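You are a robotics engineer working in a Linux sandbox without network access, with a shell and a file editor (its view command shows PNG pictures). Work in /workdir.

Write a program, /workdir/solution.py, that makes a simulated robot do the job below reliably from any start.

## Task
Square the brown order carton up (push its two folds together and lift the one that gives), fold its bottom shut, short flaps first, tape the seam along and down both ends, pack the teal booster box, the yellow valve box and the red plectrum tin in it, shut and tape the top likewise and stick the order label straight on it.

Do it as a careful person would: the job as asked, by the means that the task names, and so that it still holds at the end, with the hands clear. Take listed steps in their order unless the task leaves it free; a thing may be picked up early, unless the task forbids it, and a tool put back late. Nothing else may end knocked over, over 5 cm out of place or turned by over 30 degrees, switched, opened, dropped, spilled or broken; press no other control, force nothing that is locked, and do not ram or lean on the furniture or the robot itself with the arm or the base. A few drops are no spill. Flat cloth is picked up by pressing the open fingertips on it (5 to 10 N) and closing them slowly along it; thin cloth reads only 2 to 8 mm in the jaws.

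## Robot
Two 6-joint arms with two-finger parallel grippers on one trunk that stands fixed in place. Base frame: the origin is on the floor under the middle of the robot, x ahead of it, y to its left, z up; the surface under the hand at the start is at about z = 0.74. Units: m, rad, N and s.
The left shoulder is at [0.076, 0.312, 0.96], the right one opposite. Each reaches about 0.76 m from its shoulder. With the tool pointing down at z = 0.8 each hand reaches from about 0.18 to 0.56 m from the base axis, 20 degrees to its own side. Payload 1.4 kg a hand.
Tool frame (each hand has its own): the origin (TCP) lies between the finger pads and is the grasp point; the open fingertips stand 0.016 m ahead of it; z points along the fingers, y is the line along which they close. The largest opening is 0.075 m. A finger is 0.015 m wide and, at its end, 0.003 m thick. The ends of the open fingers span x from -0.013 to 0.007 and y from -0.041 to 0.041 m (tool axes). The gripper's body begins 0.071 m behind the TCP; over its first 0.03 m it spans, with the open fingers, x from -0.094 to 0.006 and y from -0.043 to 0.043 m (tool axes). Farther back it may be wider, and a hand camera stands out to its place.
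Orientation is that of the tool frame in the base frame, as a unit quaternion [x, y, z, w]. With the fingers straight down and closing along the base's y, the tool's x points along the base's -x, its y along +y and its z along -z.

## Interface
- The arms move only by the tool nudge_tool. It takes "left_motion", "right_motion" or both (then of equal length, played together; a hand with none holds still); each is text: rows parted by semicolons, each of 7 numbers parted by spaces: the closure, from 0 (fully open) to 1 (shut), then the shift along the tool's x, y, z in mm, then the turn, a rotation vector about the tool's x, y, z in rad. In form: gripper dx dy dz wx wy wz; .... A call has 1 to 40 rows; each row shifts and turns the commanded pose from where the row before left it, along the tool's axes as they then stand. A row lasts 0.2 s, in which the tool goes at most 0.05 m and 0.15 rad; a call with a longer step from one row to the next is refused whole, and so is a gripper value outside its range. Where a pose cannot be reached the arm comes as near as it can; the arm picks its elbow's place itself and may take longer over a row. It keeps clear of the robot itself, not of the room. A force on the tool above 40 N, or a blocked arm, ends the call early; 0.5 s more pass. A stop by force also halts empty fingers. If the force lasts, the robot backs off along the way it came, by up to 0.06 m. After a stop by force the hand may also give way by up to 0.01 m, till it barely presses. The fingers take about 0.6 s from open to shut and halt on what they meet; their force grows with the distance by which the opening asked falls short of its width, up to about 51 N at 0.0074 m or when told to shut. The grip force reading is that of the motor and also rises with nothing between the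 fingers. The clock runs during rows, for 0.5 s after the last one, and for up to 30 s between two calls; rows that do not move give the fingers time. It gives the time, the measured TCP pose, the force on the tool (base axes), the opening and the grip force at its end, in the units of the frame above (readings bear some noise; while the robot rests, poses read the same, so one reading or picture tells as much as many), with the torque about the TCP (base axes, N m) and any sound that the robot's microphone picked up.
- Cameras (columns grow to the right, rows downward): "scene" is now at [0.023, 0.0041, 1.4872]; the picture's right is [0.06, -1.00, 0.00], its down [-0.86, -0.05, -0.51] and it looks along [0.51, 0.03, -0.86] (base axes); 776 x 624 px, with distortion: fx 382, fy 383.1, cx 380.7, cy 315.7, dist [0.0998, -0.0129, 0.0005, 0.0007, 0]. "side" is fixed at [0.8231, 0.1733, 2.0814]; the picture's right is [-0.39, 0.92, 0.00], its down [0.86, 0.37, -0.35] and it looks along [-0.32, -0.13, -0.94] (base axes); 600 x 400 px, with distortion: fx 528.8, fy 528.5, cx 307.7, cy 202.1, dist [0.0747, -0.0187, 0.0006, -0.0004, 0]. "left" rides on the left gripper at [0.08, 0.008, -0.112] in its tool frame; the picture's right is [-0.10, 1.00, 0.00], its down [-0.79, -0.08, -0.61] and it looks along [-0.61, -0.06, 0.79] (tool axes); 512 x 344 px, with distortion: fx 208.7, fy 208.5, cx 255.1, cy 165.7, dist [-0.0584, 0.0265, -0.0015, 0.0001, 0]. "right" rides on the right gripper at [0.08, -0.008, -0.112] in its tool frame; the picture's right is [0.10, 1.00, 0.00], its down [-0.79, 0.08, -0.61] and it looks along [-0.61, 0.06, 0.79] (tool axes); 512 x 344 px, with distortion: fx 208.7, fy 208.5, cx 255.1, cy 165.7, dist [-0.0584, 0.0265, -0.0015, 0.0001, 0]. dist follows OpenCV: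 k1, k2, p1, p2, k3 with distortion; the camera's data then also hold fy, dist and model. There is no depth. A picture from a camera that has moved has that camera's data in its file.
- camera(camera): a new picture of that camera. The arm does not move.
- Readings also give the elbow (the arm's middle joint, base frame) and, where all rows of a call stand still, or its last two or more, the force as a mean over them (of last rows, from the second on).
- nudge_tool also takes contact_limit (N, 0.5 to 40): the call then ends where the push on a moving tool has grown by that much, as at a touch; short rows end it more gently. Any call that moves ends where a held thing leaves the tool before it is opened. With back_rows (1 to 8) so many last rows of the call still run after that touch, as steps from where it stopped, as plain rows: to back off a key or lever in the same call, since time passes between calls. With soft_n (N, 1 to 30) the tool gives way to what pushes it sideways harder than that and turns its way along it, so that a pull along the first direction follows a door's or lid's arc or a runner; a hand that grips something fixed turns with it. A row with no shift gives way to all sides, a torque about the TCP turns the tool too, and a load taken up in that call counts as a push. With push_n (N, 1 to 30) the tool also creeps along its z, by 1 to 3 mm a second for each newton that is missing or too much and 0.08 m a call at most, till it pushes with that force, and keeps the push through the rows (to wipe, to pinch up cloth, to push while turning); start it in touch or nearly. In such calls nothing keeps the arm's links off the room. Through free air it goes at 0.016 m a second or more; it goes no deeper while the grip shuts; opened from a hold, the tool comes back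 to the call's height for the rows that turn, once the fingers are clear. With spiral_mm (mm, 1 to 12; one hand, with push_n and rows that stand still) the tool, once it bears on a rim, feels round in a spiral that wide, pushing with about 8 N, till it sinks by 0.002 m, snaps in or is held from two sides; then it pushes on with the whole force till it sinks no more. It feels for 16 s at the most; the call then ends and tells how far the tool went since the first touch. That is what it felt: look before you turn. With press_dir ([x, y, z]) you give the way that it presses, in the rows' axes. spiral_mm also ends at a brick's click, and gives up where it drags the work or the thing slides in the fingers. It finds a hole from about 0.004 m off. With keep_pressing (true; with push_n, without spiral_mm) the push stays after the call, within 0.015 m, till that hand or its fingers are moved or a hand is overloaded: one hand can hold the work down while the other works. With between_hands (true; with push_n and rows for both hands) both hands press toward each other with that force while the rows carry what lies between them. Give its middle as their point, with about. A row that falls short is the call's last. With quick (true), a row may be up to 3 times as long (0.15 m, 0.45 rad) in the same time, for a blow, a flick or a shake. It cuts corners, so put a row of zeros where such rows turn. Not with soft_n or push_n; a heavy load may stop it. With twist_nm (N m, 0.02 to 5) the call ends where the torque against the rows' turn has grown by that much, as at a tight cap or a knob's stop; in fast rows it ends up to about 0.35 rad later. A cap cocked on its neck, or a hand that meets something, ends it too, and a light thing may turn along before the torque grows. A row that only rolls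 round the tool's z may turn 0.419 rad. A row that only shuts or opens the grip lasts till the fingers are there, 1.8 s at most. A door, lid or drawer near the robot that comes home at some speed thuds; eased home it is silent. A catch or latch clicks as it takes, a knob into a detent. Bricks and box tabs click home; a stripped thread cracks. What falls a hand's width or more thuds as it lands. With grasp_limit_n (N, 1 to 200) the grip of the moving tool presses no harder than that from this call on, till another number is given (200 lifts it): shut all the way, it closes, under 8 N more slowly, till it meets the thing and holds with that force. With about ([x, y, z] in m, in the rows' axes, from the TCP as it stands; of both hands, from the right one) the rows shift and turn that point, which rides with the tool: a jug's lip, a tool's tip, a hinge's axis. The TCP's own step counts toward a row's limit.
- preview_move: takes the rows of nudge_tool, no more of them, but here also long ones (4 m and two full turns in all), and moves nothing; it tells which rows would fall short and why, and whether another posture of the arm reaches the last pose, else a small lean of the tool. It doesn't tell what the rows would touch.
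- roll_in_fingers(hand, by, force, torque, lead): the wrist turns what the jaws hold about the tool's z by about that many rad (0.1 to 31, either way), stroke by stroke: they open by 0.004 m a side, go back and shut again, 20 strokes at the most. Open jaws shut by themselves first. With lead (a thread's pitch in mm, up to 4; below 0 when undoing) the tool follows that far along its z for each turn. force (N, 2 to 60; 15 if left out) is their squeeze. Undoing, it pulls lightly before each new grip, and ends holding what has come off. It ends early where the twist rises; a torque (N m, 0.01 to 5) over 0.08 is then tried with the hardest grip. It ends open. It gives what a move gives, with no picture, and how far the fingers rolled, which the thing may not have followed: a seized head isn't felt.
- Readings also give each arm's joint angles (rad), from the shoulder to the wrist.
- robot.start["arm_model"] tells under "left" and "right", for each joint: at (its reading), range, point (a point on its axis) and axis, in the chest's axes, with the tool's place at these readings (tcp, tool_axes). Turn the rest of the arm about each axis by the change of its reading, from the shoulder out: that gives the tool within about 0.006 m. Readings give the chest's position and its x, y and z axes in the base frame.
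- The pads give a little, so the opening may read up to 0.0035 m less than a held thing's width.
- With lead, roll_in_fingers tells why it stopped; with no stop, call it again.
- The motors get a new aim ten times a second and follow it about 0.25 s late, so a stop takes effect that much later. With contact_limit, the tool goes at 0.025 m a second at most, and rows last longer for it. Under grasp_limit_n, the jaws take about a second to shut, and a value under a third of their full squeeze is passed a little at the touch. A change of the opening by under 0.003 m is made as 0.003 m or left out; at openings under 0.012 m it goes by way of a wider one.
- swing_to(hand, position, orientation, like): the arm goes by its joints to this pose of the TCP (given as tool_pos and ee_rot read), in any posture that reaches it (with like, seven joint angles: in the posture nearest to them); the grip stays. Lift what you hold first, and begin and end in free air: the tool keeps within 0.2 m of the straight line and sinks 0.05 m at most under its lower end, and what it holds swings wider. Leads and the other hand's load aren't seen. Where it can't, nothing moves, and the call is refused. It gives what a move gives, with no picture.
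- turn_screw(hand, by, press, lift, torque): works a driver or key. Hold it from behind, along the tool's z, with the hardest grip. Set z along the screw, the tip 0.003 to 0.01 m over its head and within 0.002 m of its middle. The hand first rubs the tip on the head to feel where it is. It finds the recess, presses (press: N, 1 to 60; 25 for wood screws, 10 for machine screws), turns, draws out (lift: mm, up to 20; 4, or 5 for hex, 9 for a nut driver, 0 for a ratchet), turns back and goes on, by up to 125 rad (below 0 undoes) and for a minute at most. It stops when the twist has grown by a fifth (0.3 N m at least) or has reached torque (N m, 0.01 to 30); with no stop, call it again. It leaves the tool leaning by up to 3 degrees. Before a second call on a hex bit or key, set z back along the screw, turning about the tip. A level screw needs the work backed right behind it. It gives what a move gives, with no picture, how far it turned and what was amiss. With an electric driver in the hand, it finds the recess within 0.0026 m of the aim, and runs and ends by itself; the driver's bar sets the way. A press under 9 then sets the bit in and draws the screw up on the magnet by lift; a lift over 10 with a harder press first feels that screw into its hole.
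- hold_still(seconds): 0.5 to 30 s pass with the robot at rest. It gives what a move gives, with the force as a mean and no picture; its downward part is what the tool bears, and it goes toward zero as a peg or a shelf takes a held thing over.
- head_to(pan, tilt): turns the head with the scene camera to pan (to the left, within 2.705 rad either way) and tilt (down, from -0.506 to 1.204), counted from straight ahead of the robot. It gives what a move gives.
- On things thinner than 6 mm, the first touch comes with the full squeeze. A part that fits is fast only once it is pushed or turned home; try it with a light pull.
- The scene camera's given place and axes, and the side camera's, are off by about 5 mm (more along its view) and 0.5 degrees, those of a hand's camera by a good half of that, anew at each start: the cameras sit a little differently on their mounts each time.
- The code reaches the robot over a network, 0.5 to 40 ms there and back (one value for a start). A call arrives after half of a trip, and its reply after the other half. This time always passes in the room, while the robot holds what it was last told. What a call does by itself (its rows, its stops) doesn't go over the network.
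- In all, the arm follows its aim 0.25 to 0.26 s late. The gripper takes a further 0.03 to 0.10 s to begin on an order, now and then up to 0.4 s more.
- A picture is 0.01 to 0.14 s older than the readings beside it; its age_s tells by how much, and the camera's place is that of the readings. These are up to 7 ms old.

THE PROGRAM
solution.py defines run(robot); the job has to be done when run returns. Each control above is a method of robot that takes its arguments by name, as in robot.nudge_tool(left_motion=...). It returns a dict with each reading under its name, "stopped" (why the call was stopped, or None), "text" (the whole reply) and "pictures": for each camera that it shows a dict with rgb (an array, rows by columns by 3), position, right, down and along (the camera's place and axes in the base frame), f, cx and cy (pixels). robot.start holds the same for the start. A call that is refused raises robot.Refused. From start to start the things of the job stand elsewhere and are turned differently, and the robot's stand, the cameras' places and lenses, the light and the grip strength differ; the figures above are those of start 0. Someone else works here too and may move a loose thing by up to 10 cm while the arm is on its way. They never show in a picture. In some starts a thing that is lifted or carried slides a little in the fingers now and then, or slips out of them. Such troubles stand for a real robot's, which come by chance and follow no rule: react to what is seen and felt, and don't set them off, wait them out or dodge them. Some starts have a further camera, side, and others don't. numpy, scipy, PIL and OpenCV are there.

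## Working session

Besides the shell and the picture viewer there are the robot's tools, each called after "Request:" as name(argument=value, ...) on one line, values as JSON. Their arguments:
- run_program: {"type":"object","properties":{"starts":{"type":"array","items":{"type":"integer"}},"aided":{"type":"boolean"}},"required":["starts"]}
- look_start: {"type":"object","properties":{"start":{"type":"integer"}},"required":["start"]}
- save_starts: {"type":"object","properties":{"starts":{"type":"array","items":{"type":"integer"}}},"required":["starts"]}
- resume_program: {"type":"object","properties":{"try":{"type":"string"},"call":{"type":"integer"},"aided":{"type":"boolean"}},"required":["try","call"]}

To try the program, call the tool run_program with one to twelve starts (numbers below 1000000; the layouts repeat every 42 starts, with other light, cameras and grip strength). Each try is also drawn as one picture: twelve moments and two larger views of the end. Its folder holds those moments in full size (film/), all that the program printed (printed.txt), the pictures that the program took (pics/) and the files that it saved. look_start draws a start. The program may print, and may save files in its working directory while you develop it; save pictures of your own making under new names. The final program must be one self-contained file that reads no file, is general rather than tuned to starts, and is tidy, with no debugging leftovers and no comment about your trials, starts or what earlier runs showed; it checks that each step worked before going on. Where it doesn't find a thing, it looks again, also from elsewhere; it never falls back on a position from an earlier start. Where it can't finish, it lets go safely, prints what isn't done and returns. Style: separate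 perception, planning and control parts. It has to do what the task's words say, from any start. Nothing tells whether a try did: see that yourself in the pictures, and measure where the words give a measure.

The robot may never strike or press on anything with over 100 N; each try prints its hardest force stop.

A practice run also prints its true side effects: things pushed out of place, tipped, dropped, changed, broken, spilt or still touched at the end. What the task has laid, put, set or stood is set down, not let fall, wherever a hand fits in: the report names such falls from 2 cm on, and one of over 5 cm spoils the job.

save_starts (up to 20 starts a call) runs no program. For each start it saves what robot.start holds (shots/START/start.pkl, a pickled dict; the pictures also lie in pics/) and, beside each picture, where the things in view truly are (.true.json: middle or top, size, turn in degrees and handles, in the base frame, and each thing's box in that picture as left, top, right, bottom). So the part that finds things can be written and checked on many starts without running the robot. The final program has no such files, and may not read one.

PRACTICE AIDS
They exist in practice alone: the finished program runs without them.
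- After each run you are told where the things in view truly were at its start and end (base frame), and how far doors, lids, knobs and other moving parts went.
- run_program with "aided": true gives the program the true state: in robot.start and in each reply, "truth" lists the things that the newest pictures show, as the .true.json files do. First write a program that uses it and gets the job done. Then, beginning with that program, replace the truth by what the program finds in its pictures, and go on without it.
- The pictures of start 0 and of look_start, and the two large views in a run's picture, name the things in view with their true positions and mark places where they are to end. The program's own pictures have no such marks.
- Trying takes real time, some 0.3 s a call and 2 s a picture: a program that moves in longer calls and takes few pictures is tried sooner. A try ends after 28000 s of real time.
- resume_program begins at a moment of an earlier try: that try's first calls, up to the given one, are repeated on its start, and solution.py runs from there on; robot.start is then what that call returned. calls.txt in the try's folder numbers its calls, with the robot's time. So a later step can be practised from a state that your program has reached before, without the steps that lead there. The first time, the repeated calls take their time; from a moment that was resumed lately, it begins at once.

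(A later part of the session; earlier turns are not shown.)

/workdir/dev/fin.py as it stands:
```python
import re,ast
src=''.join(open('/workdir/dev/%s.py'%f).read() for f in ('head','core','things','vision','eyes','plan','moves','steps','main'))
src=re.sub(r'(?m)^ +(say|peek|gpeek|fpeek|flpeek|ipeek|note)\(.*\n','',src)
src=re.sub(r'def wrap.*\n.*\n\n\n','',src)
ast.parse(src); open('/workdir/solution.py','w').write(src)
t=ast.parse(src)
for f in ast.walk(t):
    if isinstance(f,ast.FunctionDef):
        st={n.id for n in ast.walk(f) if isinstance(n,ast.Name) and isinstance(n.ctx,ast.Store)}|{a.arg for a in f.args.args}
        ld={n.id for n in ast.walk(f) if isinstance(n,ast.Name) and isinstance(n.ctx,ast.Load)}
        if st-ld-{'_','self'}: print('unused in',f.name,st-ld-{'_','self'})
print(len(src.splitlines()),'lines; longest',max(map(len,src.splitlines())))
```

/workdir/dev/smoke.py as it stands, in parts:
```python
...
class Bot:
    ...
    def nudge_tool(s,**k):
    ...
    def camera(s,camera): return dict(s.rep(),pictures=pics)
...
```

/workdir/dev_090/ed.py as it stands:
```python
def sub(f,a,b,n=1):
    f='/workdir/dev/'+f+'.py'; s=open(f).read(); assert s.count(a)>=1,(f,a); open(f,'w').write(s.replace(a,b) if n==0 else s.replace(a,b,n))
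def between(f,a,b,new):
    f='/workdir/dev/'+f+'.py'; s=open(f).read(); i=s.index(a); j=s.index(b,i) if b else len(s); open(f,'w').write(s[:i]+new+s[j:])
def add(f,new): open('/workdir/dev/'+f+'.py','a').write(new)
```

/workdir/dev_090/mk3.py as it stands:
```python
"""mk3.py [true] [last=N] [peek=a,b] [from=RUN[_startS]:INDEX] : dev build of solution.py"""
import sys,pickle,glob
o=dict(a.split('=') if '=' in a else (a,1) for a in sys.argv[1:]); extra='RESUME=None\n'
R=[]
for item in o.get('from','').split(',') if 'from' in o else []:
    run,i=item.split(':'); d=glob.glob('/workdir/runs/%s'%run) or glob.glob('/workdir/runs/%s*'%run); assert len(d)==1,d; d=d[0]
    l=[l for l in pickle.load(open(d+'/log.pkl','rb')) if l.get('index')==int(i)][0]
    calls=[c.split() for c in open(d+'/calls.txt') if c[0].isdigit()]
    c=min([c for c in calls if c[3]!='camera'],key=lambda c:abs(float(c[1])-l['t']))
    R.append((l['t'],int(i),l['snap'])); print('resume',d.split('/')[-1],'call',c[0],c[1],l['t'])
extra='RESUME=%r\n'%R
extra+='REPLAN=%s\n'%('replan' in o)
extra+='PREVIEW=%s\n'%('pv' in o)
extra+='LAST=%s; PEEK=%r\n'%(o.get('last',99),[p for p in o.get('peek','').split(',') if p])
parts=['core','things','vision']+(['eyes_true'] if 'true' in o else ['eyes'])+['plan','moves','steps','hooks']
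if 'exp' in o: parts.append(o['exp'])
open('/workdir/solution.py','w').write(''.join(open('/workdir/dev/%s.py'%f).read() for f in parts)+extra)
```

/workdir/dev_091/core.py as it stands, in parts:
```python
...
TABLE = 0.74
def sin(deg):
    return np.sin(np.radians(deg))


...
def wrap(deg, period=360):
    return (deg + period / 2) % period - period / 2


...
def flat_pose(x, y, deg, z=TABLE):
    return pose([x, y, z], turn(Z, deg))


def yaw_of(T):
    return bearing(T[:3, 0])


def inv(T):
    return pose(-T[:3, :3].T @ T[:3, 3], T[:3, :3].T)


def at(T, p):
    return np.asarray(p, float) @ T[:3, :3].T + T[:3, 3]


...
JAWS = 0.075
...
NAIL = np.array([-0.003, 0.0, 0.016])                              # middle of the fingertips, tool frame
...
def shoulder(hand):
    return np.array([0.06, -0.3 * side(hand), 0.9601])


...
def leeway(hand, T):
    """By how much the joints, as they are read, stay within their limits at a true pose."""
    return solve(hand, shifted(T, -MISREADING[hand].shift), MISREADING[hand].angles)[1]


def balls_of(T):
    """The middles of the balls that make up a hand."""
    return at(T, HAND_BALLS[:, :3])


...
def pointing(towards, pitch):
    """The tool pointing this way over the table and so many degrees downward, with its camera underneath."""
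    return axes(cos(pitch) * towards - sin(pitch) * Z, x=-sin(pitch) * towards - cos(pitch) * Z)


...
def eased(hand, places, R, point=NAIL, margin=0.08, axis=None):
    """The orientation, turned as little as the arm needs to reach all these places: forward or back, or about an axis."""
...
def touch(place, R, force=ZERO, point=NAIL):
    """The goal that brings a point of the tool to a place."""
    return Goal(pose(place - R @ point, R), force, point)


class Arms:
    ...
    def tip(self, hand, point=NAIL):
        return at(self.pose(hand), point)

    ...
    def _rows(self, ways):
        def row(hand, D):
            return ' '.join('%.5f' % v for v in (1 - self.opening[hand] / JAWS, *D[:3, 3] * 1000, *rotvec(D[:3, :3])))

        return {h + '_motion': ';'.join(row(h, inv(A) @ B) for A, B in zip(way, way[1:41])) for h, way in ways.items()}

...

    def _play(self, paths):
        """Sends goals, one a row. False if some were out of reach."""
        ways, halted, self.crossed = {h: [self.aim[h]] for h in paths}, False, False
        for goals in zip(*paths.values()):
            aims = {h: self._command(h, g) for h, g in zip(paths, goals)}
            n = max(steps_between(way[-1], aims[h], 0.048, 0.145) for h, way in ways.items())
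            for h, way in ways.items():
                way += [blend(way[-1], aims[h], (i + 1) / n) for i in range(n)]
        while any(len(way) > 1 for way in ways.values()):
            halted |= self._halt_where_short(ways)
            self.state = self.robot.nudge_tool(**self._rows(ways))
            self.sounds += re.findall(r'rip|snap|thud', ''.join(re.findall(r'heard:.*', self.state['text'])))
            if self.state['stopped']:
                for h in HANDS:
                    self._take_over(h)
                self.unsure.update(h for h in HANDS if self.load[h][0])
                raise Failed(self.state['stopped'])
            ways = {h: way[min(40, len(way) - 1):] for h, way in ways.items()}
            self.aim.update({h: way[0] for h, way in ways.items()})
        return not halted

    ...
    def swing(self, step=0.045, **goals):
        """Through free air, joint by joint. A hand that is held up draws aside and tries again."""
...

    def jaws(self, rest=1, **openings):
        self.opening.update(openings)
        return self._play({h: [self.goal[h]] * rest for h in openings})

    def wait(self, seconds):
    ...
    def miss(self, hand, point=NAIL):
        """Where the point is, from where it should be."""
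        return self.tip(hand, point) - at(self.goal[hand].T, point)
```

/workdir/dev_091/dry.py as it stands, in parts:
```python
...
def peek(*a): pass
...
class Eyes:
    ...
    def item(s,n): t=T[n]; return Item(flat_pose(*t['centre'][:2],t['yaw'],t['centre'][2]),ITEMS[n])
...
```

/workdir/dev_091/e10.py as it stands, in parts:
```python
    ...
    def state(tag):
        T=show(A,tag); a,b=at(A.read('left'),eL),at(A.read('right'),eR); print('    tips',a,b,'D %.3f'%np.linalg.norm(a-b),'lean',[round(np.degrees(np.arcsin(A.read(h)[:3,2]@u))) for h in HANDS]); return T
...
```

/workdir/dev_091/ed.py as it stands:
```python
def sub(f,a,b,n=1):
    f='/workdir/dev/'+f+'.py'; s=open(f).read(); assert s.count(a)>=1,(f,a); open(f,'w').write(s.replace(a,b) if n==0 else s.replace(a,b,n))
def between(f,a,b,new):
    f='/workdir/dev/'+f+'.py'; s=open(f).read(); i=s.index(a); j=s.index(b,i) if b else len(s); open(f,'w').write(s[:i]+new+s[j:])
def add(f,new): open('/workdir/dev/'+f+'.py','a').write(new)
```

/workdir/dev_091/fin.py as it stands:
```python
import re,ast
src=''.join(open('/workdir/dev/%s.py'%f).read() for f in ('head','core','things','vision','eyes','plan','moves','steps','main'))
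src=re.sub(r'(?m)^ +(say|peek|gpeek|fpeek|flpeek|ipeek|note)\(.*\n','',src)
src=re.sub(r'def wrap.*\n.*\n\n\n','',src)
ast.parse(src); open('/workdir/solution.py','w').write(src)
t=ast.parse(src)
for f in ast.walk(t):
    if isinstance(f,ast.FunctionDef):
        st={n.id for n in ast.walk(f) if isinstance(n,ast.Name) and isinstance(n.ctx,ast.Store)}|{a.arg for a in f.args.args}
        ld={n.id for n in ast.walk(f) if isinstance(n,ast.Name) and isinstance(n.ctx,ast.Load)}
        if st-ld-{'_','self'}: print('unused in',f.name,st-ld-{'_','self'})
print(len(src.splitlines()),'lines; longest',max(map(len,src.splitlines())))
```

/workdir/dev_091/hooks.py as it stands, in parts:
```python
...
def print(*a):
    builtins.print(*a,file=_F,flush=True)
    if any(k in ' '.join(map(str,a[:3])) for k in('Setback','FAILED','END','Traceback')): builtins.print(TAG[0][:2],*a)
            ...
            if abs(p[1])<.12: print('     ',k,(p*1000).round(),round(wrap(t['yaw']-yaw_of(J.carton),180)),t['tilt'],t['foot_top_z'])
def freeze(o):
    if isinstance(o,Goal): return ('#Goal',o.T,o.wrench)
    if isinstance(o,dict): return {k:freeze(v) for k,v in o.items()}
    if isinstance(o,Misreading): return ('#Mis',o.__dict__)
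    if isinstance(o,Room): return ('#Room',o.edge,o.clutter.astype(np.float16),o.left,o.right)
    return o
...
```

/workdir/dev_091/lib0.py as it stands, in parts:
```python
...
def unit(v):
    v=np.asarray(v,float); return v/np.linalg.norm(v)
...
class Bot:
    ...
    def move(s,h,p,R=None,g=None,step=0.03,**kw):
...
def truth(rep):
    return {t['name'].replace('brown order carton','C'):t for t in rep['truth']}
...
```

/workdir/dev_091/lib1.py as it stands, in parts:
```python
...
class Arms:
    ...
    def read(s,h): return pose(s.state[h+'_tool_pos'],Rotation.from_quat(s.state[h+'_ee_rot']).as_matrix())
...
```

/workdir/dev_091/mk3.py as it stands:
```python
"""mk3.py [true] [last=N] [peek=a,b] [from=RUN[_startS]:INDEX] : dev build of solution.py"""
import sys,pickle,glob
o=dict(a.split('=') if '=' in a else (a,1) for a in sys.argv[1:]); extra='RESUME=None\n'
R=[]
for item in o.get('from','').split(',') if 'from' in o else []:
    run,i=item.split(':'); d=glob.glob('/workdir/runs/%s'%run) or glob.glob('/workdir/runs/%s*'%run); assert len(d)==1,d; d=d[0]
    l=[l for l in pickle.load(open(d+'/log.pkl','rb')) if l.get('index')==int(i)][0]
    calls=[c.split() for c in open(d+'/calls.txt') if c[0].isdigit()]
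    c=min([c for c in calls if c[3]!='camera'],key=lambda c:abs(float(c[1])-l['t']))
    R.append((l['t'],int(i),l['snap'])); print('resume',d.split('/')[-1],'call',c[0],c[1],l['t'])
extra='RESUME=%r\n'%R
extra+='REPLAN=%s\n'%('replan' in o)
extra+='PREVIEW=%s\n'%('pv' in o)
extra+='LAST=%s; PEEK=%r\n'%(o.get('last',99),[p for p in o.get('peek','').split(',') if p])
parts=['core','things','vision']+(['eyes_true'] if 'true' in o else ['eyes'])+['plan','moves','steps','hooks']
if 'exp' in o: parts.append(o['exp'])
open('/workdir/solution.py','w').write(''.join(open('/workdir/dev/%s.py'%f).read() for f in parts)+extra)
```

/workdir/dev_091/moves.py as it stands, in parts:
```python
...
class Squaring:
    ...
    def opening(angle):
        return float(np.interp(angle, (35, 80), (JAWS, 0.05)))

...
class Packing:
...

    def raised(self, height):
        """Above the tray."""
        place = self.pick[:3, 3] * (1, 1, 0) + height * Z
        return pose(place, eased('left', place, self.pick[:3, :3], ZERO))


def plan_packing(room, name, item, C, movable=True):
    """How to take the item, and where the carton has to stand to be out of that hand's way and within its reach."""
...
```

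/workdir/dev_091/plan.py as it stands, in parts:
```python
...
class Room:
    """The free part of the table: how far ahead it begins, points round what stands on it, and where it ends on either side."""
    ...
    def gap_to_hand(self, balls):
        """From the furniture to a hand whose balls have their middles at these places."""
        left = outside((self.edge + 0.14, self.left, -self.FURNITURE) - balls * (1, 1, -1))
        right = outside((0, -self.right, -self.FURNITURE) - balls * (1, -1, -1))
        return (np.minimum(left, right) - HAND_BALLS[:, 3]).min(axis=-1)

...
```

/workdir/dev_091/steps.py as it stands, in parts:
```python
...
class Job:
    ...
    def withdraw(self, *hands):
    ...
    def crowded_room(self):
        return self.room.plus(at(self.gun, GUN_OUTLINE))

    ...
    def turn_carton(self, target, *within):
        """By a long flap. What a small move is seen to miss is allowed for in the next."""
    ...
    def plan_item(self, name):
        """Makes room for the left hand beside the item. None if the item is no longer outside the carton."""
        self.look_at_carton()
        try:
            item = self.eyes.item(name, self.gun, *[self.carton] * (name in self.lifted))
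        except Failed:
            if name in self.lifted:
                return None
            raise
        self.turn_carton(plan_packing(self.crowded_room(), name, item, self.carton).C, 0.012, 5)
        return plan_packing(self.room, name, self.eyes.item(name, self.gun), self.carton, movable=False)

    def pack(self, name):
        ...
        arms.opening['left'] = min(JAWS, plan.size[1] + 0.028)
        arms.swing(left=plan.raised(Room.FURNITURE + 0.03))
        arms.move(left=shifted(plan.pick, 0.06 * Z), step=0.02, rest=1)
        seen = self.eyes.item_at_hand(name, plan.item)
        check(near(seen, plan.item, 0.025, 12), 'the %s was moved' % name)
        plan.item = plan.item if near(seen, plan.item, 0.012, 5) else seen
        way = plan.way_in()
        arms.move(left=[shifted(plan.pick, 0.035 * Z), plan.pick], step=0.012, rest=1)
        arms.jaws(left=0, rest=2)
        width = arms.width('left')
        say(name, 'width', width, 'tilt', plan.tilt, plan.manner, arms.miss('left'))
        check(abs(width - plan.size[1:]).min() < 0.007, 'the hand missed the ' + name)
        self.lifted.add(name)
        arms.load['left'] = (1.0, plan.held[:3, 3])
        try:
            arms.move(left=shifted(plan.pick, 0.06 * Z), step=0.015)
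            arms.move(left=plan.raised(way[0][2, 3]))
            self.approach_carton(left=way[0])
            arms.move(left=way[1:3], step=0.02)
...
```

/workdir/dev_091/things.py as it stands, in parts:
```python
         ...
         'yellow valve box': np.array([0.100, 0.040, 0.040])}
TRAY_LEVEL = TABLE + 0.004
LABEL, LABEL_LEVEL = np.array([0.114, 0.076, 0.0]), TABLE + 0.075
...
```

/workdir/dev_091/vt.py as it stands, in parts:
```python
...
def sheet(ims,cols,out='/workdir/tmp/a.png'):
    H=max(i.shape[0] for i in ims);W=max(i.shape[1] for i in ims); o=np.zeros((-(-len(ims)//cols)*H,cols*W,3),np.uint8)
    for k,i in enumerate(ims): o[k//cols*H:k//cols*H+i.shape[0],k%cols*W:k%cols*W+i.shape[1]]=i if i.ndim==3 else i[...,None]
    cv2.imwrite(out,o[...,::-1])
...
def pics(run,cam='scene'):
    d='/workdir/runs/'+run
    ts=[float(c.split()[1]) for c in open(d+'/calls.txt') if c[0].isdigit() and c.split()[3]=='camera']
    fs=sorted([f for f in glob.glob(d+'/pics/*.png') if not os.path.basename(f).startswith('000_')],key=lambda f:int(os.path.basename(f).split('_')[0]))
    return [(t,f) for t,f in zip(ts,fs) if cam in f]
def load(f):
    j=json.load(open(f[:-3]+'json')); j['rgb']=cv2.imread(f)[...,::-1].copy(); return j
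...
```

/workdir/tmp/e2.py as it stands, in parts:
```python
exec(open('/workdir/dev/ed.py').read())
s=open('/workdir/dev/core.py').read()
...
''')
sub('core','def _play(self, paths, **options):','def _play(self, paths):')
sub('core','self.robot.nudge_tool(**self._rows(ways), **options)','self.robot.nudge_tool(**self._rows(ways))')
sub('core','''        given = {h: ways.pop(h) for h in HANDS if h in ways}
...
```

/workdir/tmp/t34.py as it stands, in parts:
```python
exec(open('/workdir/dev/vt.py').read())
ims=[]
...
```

View /workdir/tmp/a.png

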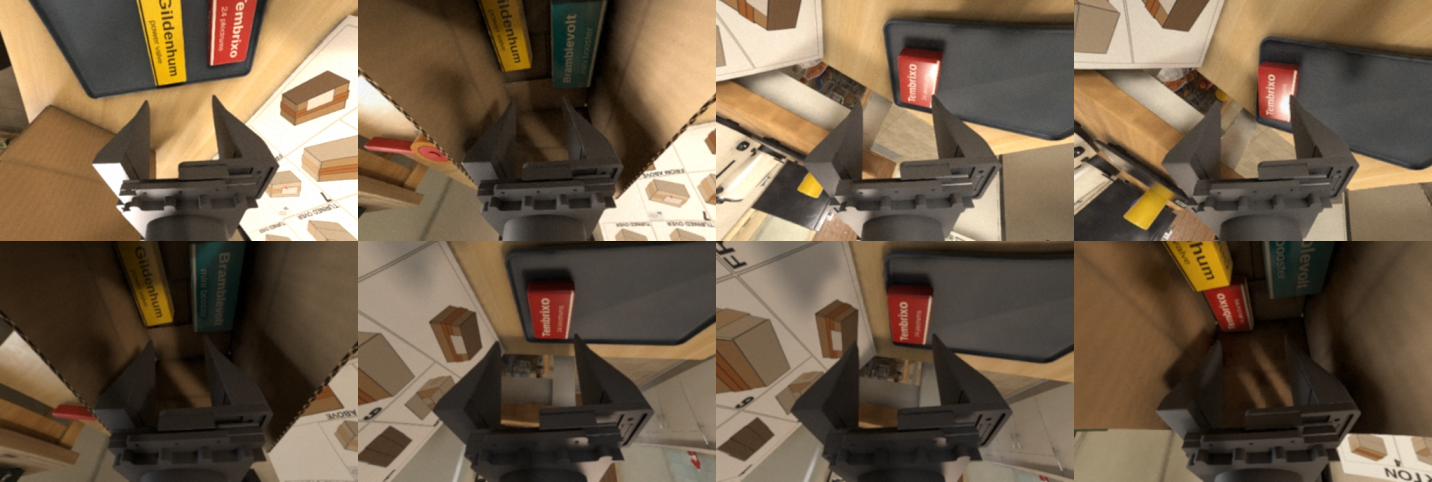

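```bash
cd /workdir; for r in runs/08[356]_start* runs/090_start*; do echo $(basename $r) $(sed -n '/^9:/,/^10:/p' $r/detail.txt | grep -E '> item |tin width|item_at_hand' | sed -E 's/np.int64//g; s/red plectrum tin width/W/; s/> item_at_hand [0-9.]+ .*err/H/; s/> item [0-9.]+//; s/ tilt [0-9]+//; s/( -?[01]\.[0-9]+)+$//' | tr '\n' ' ' | tr -d '()' | cut -c1-150); done | grep -v '^[0-9a-z_]*$' | awk '{x=$2; gsub(/\[/,"",x); if (x>515) print}'; grep -n "camera\|nudge" runs/091_start1003/calls.txt | awk '$2>715 && $2<735'
```

```text
083_start20 [530 294 755] 83 err [0 0 0] -1 [529 294 755] 82 err [-1 0 0] -2 H [ 3 8 -7] -1 W 0.0513 1, 24, 0 [0.003 0.001 0.002]
083_start31 [585 323 755] -91 err [4 1 0] 1 H [-1 10 -4] 0 W 0.0528 -1, 24, -6 [0.003 0.001 0.005]
083_start7 [518 250 755] -89 err [0 0 0] 1 H [ 1 7 -4] 0 W 0.0513 -1, 24, 0 [ 0.001 -0.002 0.004]
083_start8 [567 349 755] -91 err [-1 -1 0] -1 [567 350 755] -91 err [-1 0 0] -1 H [-3 9 -3] 0 W 0.0512 -1, 24, 0 [0.002 0. 0.004]
085_start12 [568 350 755] -90 err [0 0 0] 0 H [-1 9 -5] 0 W 0.0512 -1, 24, 0 [0.002 0.001 0.004]
085_start20 [530 294 755] 83 err [0 0 0] -1 H [ 2 9 -10] 0 W 0.0517 1, 24, 0 [-0.002 0.002 0.003]
085_start31 [585 322 755] -92 err [4 0 0] 0 H [ 1 9 -3] 0 W 0.0528 -1, 24, -6 [0.002 0. 0.004]
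085_start6 [519 250 755] -88 err [1 0 0] 2 H [ 2 8 -1] 0 W 0.0513 -1, 24, 0 [ 0.002 -0.001 -0. ]
085_start8 [568 350 755] -89 err [0 0 0] 1 H [-2 9 -4] 0 W 0.0512 -1, 24, 0 [ 0.001 -0.002 0.001]
085_start9 [577 272 755] 70 err [1 2 0] -1 H [ 2 9 -5] 1 W 0.0511 1, 24, 0 [ 0.004 -0.001 0.005]
086_start14 [553 264 755] -87 err [ 0 -1 0] 2 H [ 1 7 -1] 1 W 0.052 -1, 21, -6 [ 0.003 -0.001 0.005]
086_start15 [533 240 755] 82 err [0 0 0] 2 H [ 0 5 -1] 0 W 0.0511 1, 24, 0 [ 0.002 -0.005 0.004]
086_start41 [618 394 755] -61 err [5 2 0] 0 > item_at_hand FAILED the thing is out of view [] > item_at_hand FAILED the thing is out of view [] > ite
090_start27 [545 193 755] 67 err [-2 0 0] 0 H [ 1 6 -2] 1 W 0.0508 1, 24, 0 [ 0.001 -0.004 0.005]
090_start29 [520 301 755] -90 err [2 1 0] 0 H [14 2 -2] -2 [435 322 755] -87 err [0 2 0] -1 H [-2 4 -1] -1 W 0.0512 -1, 24, 0 [ 0.001 -0.003 0
090_start30 [574 269 755] -94 err [3 1 0] -3 H [ 9 8 -1] 2 [493 266 755] -101 err [0 1 0] -1 H [ 1 6 -1] 0 W 0.0513 -1, 24, 0 [ 0.002 -0.002 0
090_start32 [567 349 755] -89 err [-1 -1 0] 1 H [ 1 7 -1] 0 W 0.0515 -1, 24, 0 [ 0.002 -0.002 0.004]
090_start36 [573 301 755] -90 err [5 1 0] 0 [571 301 755] -89 err [3 1 0] 1 H [-1 8 -1] -1 W 0.052 -1, 24, -3 [ 0.002 -0.002 0.003]
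090_start37 [570 301 755] -90 err [2 1 0] 0 [569 300 755] -89 err [1 0 0] 1 H [-3 4 0] 0 W 0.0518 -1, 21, -3 [ 0.002 -0.001 0.003]
090_start38 [572 352 755] -86 err [4 2 0] 4 [573 352 755] -86 err [5 2 0] 4 H [ 1 4 -1] 0 W 0.0517 -1, 24, -3 [ 0.001 -0.003 0.005]
505:505 715.6 s camera
507:507 721.6 s nudge_tool
509:509 723.6 s nudge_tool
510:510 723.6 s camera
512:512 725.8 s nudge_tool
514:514 727.2 s nudge_tool
516:516 728.6 s nudge_tool
518:518 731.8 s nudge_tool
520:520 732.6 s nudge_tool
```

```bash
cd /workdir; cat > tmp/e3.py <<'E'
exec(open('/workdir/dev/ed.py').read())
sub('core','''    def jaws(self, rest=1, **openings):
        self.opening.update(openings)
        return self._play({h: [self.goal[h]] * rest for h in openings})
''','''    def jaws(self, rest=1, squeeze=200, **openings):
        self.opening.update(openings)
        return self._play({h: [self.goal[h]] * rest for h in openings}, grasp_limit_n=squeeze)
''')
sub('core','def _play(self, paths):','def _play(self, paths, **options):')
sub('core','self.robot.nudge_tool(**self._rows(ways))','self.robot.nudge_tool(**self._rows(ways), **options)')
sub('things',"TRAY_LEVEL =","SQUEEZE = {'red plectrum tin': 40, 'teal booster box': 45, 'yellow valve box': 25}     # the valve is of glass\nTRAY_LEVEL =")
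sub('steps','''        arms.jaws(left=0, rest=2)
        width = arms.width('left')
''','''        tpeek(name, plan)
        arms.jaws(left=0, rest=2, squeeze=SQUEEZE[name])
        tpeek(name, plan)
        width = arms.width('left')
''')
sub('steps','''        self.turn_carton(plan_packing(self.crowded_room(), name, item, self.carton).C, 0.012, 5)
        return plan_packing(self.room, name, self.eyes.item(name, self.gun), self.carton, movable=False)
''','''        plan = plan_packing(self.crowded_room(), name, item, self.carton)
        if plan.out_of_reach():
            self.draw_nearer(plan)
            plan = plan_packing(self.crowded_room(), name, self.eyes.item(name, self.gun), self.carton)
        self.turn_carton(plan.C, 0.012, 5)
        return plan_packing(self.room, name, self.eyes.item(name, self.gun), self.carton, movable=False)

    def draw_nearer(self, plan):
        """Along the tray, under a fingertip."""
        arms = self.arms
        arms.opening['left'] = 0
        arms.swing(left=plan.drawing(0, up=Room.FURNITURE - TABLE))
        arms.move(left=plan.drawing(0, up=0.012), step=0.02)
        arms.move(left=[plan.drawing(0, press=2), plan.drawing(0, press=4), plan.drawing(1, press=4)], step=0.008, rest=1)
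        peek('drawn')
        arms.move(left=[plan.drawing(1, up=0.01), plan.drawing(1, up=Room.FURNITURE - TABLE)], step=0.02)
        self.withdraw('left')
''')
sub('moves','''    def raised(self, height):
''','''    def out_of_reach(self):
        """Leaning far, the hand would have one fingertip on the tray and the other too high to hold the item."""
        return JAWS * sin(abs(self.manner[2])) > self.size[2] - 0.008

    def drawing(self, done, press=0.0, up=0.0):
        """A fingertip on the item, which it draws sideways towards the robot."""
        outward = unit((self.item[:3, 3] - shoulder('left')) * (1, 1, 0))
        way = -self.item[:3, 1] * np.sign(self.item[:3, 1] @ outward)
        place = self.item[:3, 3] + 0.06 * done * way + (self.size[2] / 2 + up) * Z
        return touch(place, eased('left', place, pointing(outward, 52)), press * (0.4 * done * way - Z))

    def raised(self, height):
''')
sub('hooks','def freeze(o):','''def tpeek(name,plan):
    A=JOB[0].arms; T=truth(A.robot.camera(camera='left')); t=T.get(name); y=T.get('order tray'); o=[]
    if t:
        I=inv(flat_pose(*t['centre'][:2],yaw_of(plan.item)+wrap(t['yaw']-yaw_of(plan.item),180),t['centre'][2])); w=A.width('left')/2
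        o=[t['centre'],t['tilt'],'plan',mm(at(I,plan.item[:3,3])),'tips',*[mm(at(I,A.tip('left',NAIL+s*w*Y))) for s in(1,-1)]]
    print('   T',A.state['t'],*o,y and y['centre'],'grip',A.state['left_grasp_force'],mm(A.miss('left')))
def freeze(o):''')
E
python3 tmp/e3.py; sed -i 's/flpeek|ipeek/flpeek|ipeek|tpeek/' dev/fin.py; python3 dev/mk3.py last=9 peek=pack && python3 dev/lint.py; cat > tmp/t35.py <<'E'
exec(''.join(open('/workdir/dev/'+f+'.py').read() for f in ('core','things','vision','plan','moves')))
def say(*a): pass
import pickle
room=Room(.3,np.array([[.9,.9]]),.5,-.52)
for name,p,d in (('red plectrum tin',(.613,.392,.755),-60),('red plectrum tin',(.585,.323,.755),-91),('red plectrum tin',(.575,.3,.755),-90),('teal booster box',(.578,.142,.765),70),('teal booster box',(.613,.392,.765),-60),('yellow valve box',(.542,.351,.765),-60)):
    P=plan_packing(room,name,flat_pose(p[0],p[1],d,p[2]),flat_pose(.45,.02,-20)); print(name,p,[int(v) for v in P.manner],P.out_of_reach(),[round(leeway('left',P.drawing(k,up=u).T),2) for k in(0,1) for u in(0,.17)],[round(room.gap_to_hand(balls_of(P.drawing(k).T)),3) for k in (0,1)])
E
python3 tmp/t35.py
```

```text
undefined experiment in run
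unknown attrs {'__dict__'}
unused ['PREVIEW'] ['give_up']
red plectrum tin (0.613, 0.392, 0.755) [-1, 9, -15] True [np.float64(0.76), np.float64(0.39), np.float64(1.2), np.float64(0.79)] [np.float64(0.062), np.float64(0.092)]
red plectrum tin (0.585, 0.323, 0.755) [-1, 24, -6] False [np.float64(1.04), np.float64(0.64), np.float64(1.02), np.float64(1.06)] [np.float64(0.129), np.float64(0.128)]
red plectrum tin (0.575, 0.3, 0.755) [1, 24, 3] False [np.float64(1.12), np.float64(0.72), np.float64(0.97), np.float64(1.08)] [np.float64(0.152), np.float64(0.152)]
teal booster box (0.578, 0.142, 0.765) [1, 0, -12] False [np.float64(0.89), np.float64(0.45), np.float64(1.11), np.float64(0.86)] [np.float64(0.296), np.float64(0.276)]
teal booster box (0.613, 0.392, 0.765) [-1, 12, -12] False [np.float64(0.74), np.float64(0.32), np.float64(1.18), np.float64(0.71)] [np.float64(0.062), np.float64(0.092)]
yellow valve box (0.542, 0.351, 0.765) [-1, 0, 0] False [np.float64(1.13), np.float64(0.85), np.float64(0.86), np.float64(1.02)] [np.float64(0.102), np.float64(0.132)]
```

```bash
cd /workdir; sed -i 's/# the valve is of glass/# N; the valve is fragile/' dev/things.py; python3 dev/mk3.py last=9 peek=pack; ls runs/091_start1006/film; cat > tmp/t36.py <<'E'
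exec(open('/workdir/dev/vt.py').read())
import sys
ims=[]
for d in sorted(glob.glob('/workdir/runs/%s_start*'%sys.argv[1])):
    run=d.split('/')[-1]; im=load(pics(run)[-1][1])['rgb'][215:405,290:480]
    im=cv2.resize(im,None,fx=1.3,fy=1.3,interpolation=cv2.INTER_CUBIC); cv2.putText(im,run[9:],(4,14),0,.5,(0,0,255),2); ims.append(im)
sheet(ims,6)
E
python3 tmp/t36.py 091
```

```text
00_0s.png
01_302s.png
02_610s.png
03_712s.png
04_862s.png
05_940s.png
06_1024s.png
07_1112s.png
08_1163s.png
09_1187s.png
10_1212s.png
11_1273s.png
```

View /workdir/tmp/a.png

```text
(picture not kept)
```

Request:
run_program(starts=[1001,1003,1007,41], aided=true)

```text
start 1001: the program ran to its end; ended at 736 s after 542 calls; force stops 0; side effects: none; picture: runs/092_start1001/film.png
truly, at the start (base frame, m): brown order carton middle [0.475, 0.09, 0.742], turned -105.0 degrees; teal booster box middle [0.348, 0.322, 0.765], turned -83.0 degrees; brown order carton inside top [0.432, 0.102, 0.818], turned -105.0 degrees; yellow valve box middle [0.43, 0.332, 0.764], turned -83.0 degrees; red plectrum tin middle [0.511, 0.342, 0.755], turned -83.0 degrees; order label middle [0.699, -0.146, 0.815], turned -73.0 degrees; brown order carton back bottom flap middle [0.35, -0.031, 0.751], turned to 0.0 degrees (shut 90.0, open 0.0); brown order carton right bottom flap middle [0.345, -0.066, 0.744], turned to -0.0 degrees (shut 90.0, open 0.0); brown order carton back wall middle [0.436, -0.055, 0.751], turned to 178.0 degrees (shut 90.0, open 0.0); brown order carton right wall middle [0.426, -0.089, 0.744], turned to 2.0 degrees (shut 90.0, open 0.0); brown order carton front bottom flap middle [0.39, 0.113, 0.742], turned to 0.0 degrees (shut 90.0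, open 0.0); kitchen scale tare button middle [0.544, 0.595, 0.899], slid to -0.0 (shut 0.0, open 0.002); brown order carton left bottom flap middle [0.403, 0.146, 0.748], turned to 0.0 degrees (shut 90.0, open 0.0); brown order carton right top flap middle [0.508, -0.111, 0.744], turned to -0.0 degrees (shut 90.0, open 0.0); brown order carton back top flap middle [0.521, -0.078, 0.751], turned to 0.0 degrees (shut 90.0, open 0.0); brown order carton left wall middle [0.485, 0.124, 0.748], turned to 2.0 degrees (shut 90.0, open 0.0)
truly, at the end (base frame, m): brown order carton middle [0.355, -0.096, 0.792], turned 151.0 degrees; teal booster box middle [0.379, 0.02, 0.768], turned -27.0 degrees; brown order carton inside top [0.392, -0.029, 0.748], turned 151.0 degrees; yellow valve box middle [0.327, -0.044, 0.767], turned -22.0 degrees; red plectrum tin middle [0.433, -0.088, 0.758], turned 154.0 degrees; order label middle [0.699, -0.146, 0.815], turned -73.0 degrees; cress seedling middle [0.25, -0.67, 0.913], turned 80.0 degrees; order tray middle [0.429, 0.332, 0.746], turned -83.0 degrees; moisture meter middle [-0.081, -0.668, 0.873], turned 170.0 degrees; kitchen scale tare button middle [0.544, 0.595, 0.899], slid to -0.0 (shut 0.0, open 0.002); brown order carton front top flap middle [0.355, -0.096, 0.881], turned to -0.8 degrees (shut 90.0, open 0.0); heated propagator warmth selector middle [0.45, -0.771, 0.894], turned to 0.0 degrees (shut 0.0, open 150.0); red tape gun middle [0.529, -0.356, 0.769], turned 49.0 degrees; brown order carton right top flap middle [0.29, 0.027, 0.877], turned to -1.3 degrees (shut 90.0, open 0.0)
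truly, parts that move: brown order carton back bottom flap turns from 90 (shut) to 0 (open) degrees: 0 at the start, -14.2 to 90.4 on the way, 90.1 at the end; brown order carton right bottom flap turns from 90 (shut) to 0 (open) degrees: -0 at the start, -0 to 151.4 on the way, 89.9 at the end; brown order carton back wall turns from 90 (shut) to 0 (open) degrees: 178 at the start, 45 to 178 on the way, 92.5 at the end; brown order carton right wall turns from 90 (shut) to 0 (open) degrees: 2 at the start, 2 to 135 on the way, 87.5 at the end; brown order carton front bottom flap turns from 90 (shut) to 0 (open) degrees: 0 at the start, -0.6 to 90.4 on the way, 90.2 at the end; kitchen scale tare button slides from 0 (shut) to 2 (open) mm: -0 at the start, -0 to -0 on the way, -0 at the end; brown order carton left bottom flap turns from 90 (shut) to 0 (open) degrees: 0 at the start, 0 to 156.9 on the way, 89.9 at the end; brown order carton right top flap turns from 90 (shut) to 0 (open) degrees: -0 at the start, -1.3 to -0 on the way, -1.3 at the end
9: END 736.1 real 1237

start 1003: the program ran to its end; ended at 801 s after 592 calls; force stops 0; side effects: none; picture: runs/092_start1003/film.png
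truly, at the start (base frame, m): brown order carton middle [0.494, 0.037, 0.742], turned -106.0 degrees; teal booster box middle [0.403, 0.3, 0.765], turned -90.0 degrees; brown order carton inside top [0.451, 0.05, 0.818], turned -106.0 degrees; yellow valve box middle [0.486, 0.3, 0.764], turned -90.0 degrees; red plectrum tin middle [0.568, 0.3, 0.755], turned -90.0 degrees; order label middle [0.645, -0.162, 0.815], turned -95.0 degrees; cress seedling middle [0.25, -0.67, 0.913], turned 80.0 degrees; red tape gun middle [0.503, -0.325, 0.769], turned -2.0 degrees; heated propagator warmth selector middle [0.45, -0.771, 0.894], turned to 0.0 degrees (shut 0.0, open 150.0); heated propagator lamp switch middle [0.53, -0.764, 0.885], turned to -0.0 degrees (shut 0.0, open 48.0); kitchen scale tare button middle [0.544, 0.595, 0.899], slid to -0.0 (shut 0.0, open 0.002); brown order carton right wall middle [0.441, -0.14, 0.744], turned to 2.0 degrees (shut 90.0, open 0.0); brown order carton right top flap middle [0.523, -0.164, 0.744], turned to -0.0 degrees (shut 90.0, open 0.0); brown order carton right bottom flap middle [0.36, -0.116, 0.744], turned to -0.0 degrees (shut 90.0, open 0.0); brown order carton back wall middle [0.451, -0.106, 0.751], turned to 178.0 degrees (shut 90.0, open 0.0); brown order carton back top flap middle [0.537, -0.132, 0.751], turned to 0.0 degrees (shut 90.0, open 0.0)
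truly, at the end (base frame, m): brown order carton middle [0.372, -0.086, 0.792], turned 155.0 degrees; teal booster box middle [0.388, 0.028, 0.768], turned -27.0 degrees; brown order carton inside top [0.404, -0.016, 0.748], turned 155.0 degrees; yellow valve box middle [0.345, -0.037, 0.767], turned -20.0 degrees; red plectrum tin middle [0.448, -0.074, 0.758], turned 156.0 degrees; order label middle [0.645, -0.162, 0.815], turned -95.0 degrees; cress seedling middle [0.25, -0.67, 0.913], turned 80.0 degrees; moisture meter middle [-0.081, -0.668, 0.873], turned 170.0 degrees; kitchen scale tare button middle [0.544, 0.595, 0.899], slid to -0.0 (shut 0.0, open 0.002); order tray middle [0.486, 0.3, 0.746], turned -90.0 degrees; brown order carton front top flap middle [0.372, -0.086, 0.881], turned to -0.2 degrees (shut 90.0, open 0.0); red tape gun middle [0.526, -0.355, 0.769], turned 54.0 degrees; heated propagator warmth selector middle [0.45, -0.771, 0.894], turned to 0.0 degrees (shut 0.0, open 150.0); brown order carton right top flap middle [0.299, 0.033, 0.877], turned to -1.4 degrees (shut 90.0, open 0.0)
truly, parts that move: heated propagator warmth selector turns from 0 (shut) to 150 (open) degrees: 0 at the start, 0 to 0 on the way, 0 at the end; heated propagator lamp switch turns from 0 (shut) to 48 (open) degrees: -0 at the start, -0 to -0 on the way, -0 at the end; kitchen scale tare button slides from 0 (shut) to 2 (open) mm: -0 at the start, -0 to -0 on the way, -0 at the end; brown order carton right wall turns from 90 (shut) to 0 (open) degrees: 2 at the start, 2 to 92.2 on the way, 87.5 at the end; brown order carton right top flap turns from 90 (shut) to 0 (open) degrees: -0 at the start, -2.7 to -0 on the way, -1.4 at the end; brown order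 carton right bottom flap turns from 90 (shut) to 0 (open) degrees: -0 at the start, -0 to 158.3 on the way, 89.9 at the end; brown order carton back wall turns from 90 (shut) to 0 (open) degrees: 178 at the start, 45 to 178 on the way, 92.5 at the end; brown order carton back top flap turns from 90 (shut) to 0 (open) degrees: 0 at the start, -0.2 to 2.6 on the way, -0.1 at the end
7: Setback at 612 s: stopped in row 5 (left hand): the held thing left the tool; the commanded pose is now the measured one.
7: Setback at 650 s: stopped in row 5 (left hand): the held thing left the tool; the commanded pose is now the measured one.
9: END 801.0 real 1299

start 1007: the program ran to its end; ended at 880 s after 662 calls; force stops 0; side effects: none; picture: runs/092_start1007/film.png
truly, at the start (base frame, m): brown order carton middle [0.53, 0.091, 0.742], turned -96.0 degrees; teal booster box middle [0.47, 0.311, 0.765], turned -60.0 degrees; brown order carton inside top [0.485, 0.095, 0.818], turned -96.0 degrees; yellow valve box middle [0.542, 0.351, 0.764], turned -60.0 degrees; red plectrum tin middle [0.613, 0.392, 0.755], turned -60.0 degrees; order label middle [0.762, -0.123, 0.815], turned -105.0 degrees; brown order carton back bottom flap middle [0.425, -0.049, 0.751], turned to 0.0 degrees (shut 90.0, open 0.0); brown order carton right bottom flap middle [0.425, -0.084, 0.744], turned to -0.0 degrees (shut 90.0, open 0.0); brown order carton front bottom flap middle [0.442, 0.1, 0.742], turned to 0.0 degrees (shut 90.0, open 0.0); brown order carton left bottom flap middle [0.449, 0.135, 0.748], turned to 0.0 degrees (shut 90.0, open 0.0); brown order carton back wall middle [0.514, -0.058, 0.751], turned to 178.0 degrees (shut 90.0, open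 0.0); brown order carton left wall middle [0.534, 0.126, 0.748], turned to 2.0 degrees (shut 90.0, open 0.0); brown order carton back top flap middle [0.602, -0.068, 0.751], turned to 0.0 degrees (shut 90.0, open 0.0); brown order carton front top flap middle [0.618, 0.081, 0.742], turned to 0.0 degrees (shut 90.0, open 0.0); brown order carton left top flap middle [0.618, 0.116, 0.748], turned to 0.0 degrees (shut 90.0, open 0.0)
truly, at the end (base frame, m): brown order carton middle [0.471, -0.006, 0.792], turned 168.0 degrees; teal booster box middle [0.465, 0.112, 0.768], turned 165.0 degrees; brown order carton inside top [0.486, 0.069, 0.748], turned 168.0 degrees; yellow valve box middle [0.426, 0.037, 0.767], turned -7.0 degrees; red plectrum tin middle [0.543, 0.018, 0.758], turned -15.0 degrees; order label middle [0.762, -0.123, 0.815], turned -105.0 degrees; cress seedling middle [0.35, -0.62, 0.913], turned 80.0 degrees; moisture meter middle [0.019, -0.618, 0.873], turned 170.0 degrees; brown order carton right top flap middle [0.375, 0.092, 0.877], turned to -1.2 degrees (shut 90.0, open 0.0); brown order carton back top flap middle [0.5, 0.145, 0.881], turned to 0.5 degrees (shut 90.0, open 0.0); order tray middle [0.542, 0.351, 0.746], turned -61.0 degrees; brown order carton right wall middle [0.376, 0.092, 0.792], turned to 89.4 degrees (shut 90.0, open 0.0); heated propagator warmth selector middle [0.55, -0.721, 0.894], turned to 0.0 degrees (shut 0.0, open 150.0)
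truly, parts that move: brown order carton back bottom flap turns from 90 (shut) to 0 (open) degrees: 0 at the start, -12.6 to 90.6 on the way, 90.2 at the end; brown order carton right bottom flap turns from 90 (shut) to 0 (open) degrees: -0 at the start, -0 to 155.3 on the way, 90 at the end; brown order carton front bottom flap turns from 90 (shut) to 0 (open) degrees: 0 at the start, -1.4 to 90.7 on the way, 90.3 at the end; brown order carton left bottom flap turns from 90 (shut) to 0 (open) degrees: 0 at the start, 0 to 160.4 on the way, 90 at the end; brown order carton back wall turns from 90 (shut) to 0 (open) degrees: 178 at the start, 45 to 178 on the way, 90.6 at the end; brown order carton left wall turns from 90 (shut) to 0 (open) degrees: 2 at the start, 2 to 135 on the way, 89.4 at the end; brown order carton back top flap turns from 90 (shut) to 0 (open) degrees: 0 at the start, -0.4 to 4.2 on the way, 0.5 at the end; brown order carton front top flap turns from 90 (shut) to 0 (open) degrees: 0 at the start, -1.7 to 5.6 on the way, -0.8 at the end
9:    > item_at_hand FAILED the thing is not there [-0.386]
9: Setback at 795 s: the thing is not there.
9:    > item_at_hand FAILED the thing is not there [-0.381]
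9: Setback at 826 s: the thing is not there.
9: END 880.2 real 1417

start 41: the program ran to its end; ended at 782 s after 599 calls; force stops 0; side effects: none; picture: runs/092_start41/film.png
truly, at the start (base frame, m): brown order carton middle [0.53, 0.091, 0.742], turned -96.0 degrees; teal booster box middle [0.47, 0.311, 0.765], turned -60.0 degrees; brown order carton inside top [0.485, 0.095, 0.818], turned -96.0 degrees; yellow valve box middle [0.542, 0.351, 0.764], turned -60.0 degrees; red plectrum tin middle [0.613, 0.392, 0.755], turned -60.0 degrees; order label middle [0.762, -0.123, 0.815], turned -105.0 degrees; brown order carton back bottom flap middle [0.425, -0.049, 0.751], turned to 0.0 degrees (shut 90.0, open 0.0); brown order carton right bottom flap middle [0.425, -0.084, 0.744], turned to -0.0 degrees (shut 90.0, open 0.0); brown order carton left bottom flap middle [0.449, 0.135, 0.748], turned to 0.0 degrees (shut 90.0, open 0.0); brown order carton front bottom flap middle [0.442, 0.1, 0.742], turned to 0.0 degrees (shut 90.0, open 0.0); brown order carton back wall middle [0.514, -0.058, 0.751], turned to 178.0 degrees (shut 90.0, open 0.0); order tray middle [0.541, 0.351, 0.746], turned -61.0 degrees; brown order carton left wall middle [0.534, 0.126, 0.748], turned to 2.0 degrees (shut 90.0, open 0.0); brown order carton back top flap middle [0.602, -0.068, 0.751], turned to 0.0 degrees (shut 90.0, open 0.0); brown order carton left top flap middle [0.618, 0.116, 0.748], turned to 0.0 degrees (shut 90.0, open 0.0); brown order carton front top flap middle [0.618, 0.081, 0.742], turned to 0.0 degrees (shut 90.0, open 0.0)
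truly, at the end (base frame, m): brown order carton middle [0.449, -0.076, 0.792], turned 177.0 degrees; teal booster box middle [0.411, 0.04, 0.768], turned -4.0 degrees; brown order carton inside top [0.453, 0.001, 0.748], turned 177.0 degrees; yellow valve box middle [0.39, -0.04, 0.767], turned -1.0 degrees; red plectrum tin middle [0.509, -0.039, 0.758], turned -6.0 degrees; order label middle [0.762, -0.123, 0.815], turned -105.0 degrees; cress seedling middle [0.35, -0.62, 0.913], turned 80.0 degrees; moisture meter middle [0.019, -0.618, 0.873], turned 170.0 degrees; order tray middle [0.541, 0.351, 0.746], turned -61.0 degrees; heated propagator warmth selector middle [0.55, -0.721, 0.894], turned to 0.0 degrees (shut 0.0, open 150.0); brown order carton back top flap middle [0.45, 0.078, 0.881], turned to -0.4 degrees (shut 90.0, open 0.0)
truly, parts that move: brown order carton back bottom flap turns from 90 (shut) to 0 (open) degrees: 0 at the start, -13.2 to 90.4 on the way, 90.1 at the end; brown order carton right bottom flap turns from 90 (shut) to 0 (open) degrees: -0 at the start, -0 to 154.3 on the way, 89.8 at the end; brown order carton left bottom flap turns from 90 (shut) to 0 (open) degrees: 0 at the start, 0 to 154.8 on the way, 89.8 at the end; brown order carton front bottom flap turns from 90 (shut) to 0 (open) degrees: 0 at the start, -1.4 to 90.4 on the way, 90.1 at the end; brown order carton back wall turns from 90 (shut) to 0 (open) degrees: 178 at the start, 45 to 178 on the way, 92.5 at the end; brown order carton left wall turns from 90 (shut) to 0 (open) degrees: 2 at the start, 2 to 135 on the way, 87.5 at the end; brown order carton back top flap turns from 90 (shut) to 0 (open) degrees: 0 at the start, -0.5 to 4 on the way, -0.4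 at the end; brown order carton left top flap turns from 90 (shut) to 0 (open) degrees: 0 at the start, 0 to 3.9 on the way, 1.2 at the end
9: END 781.7 real 1297
```

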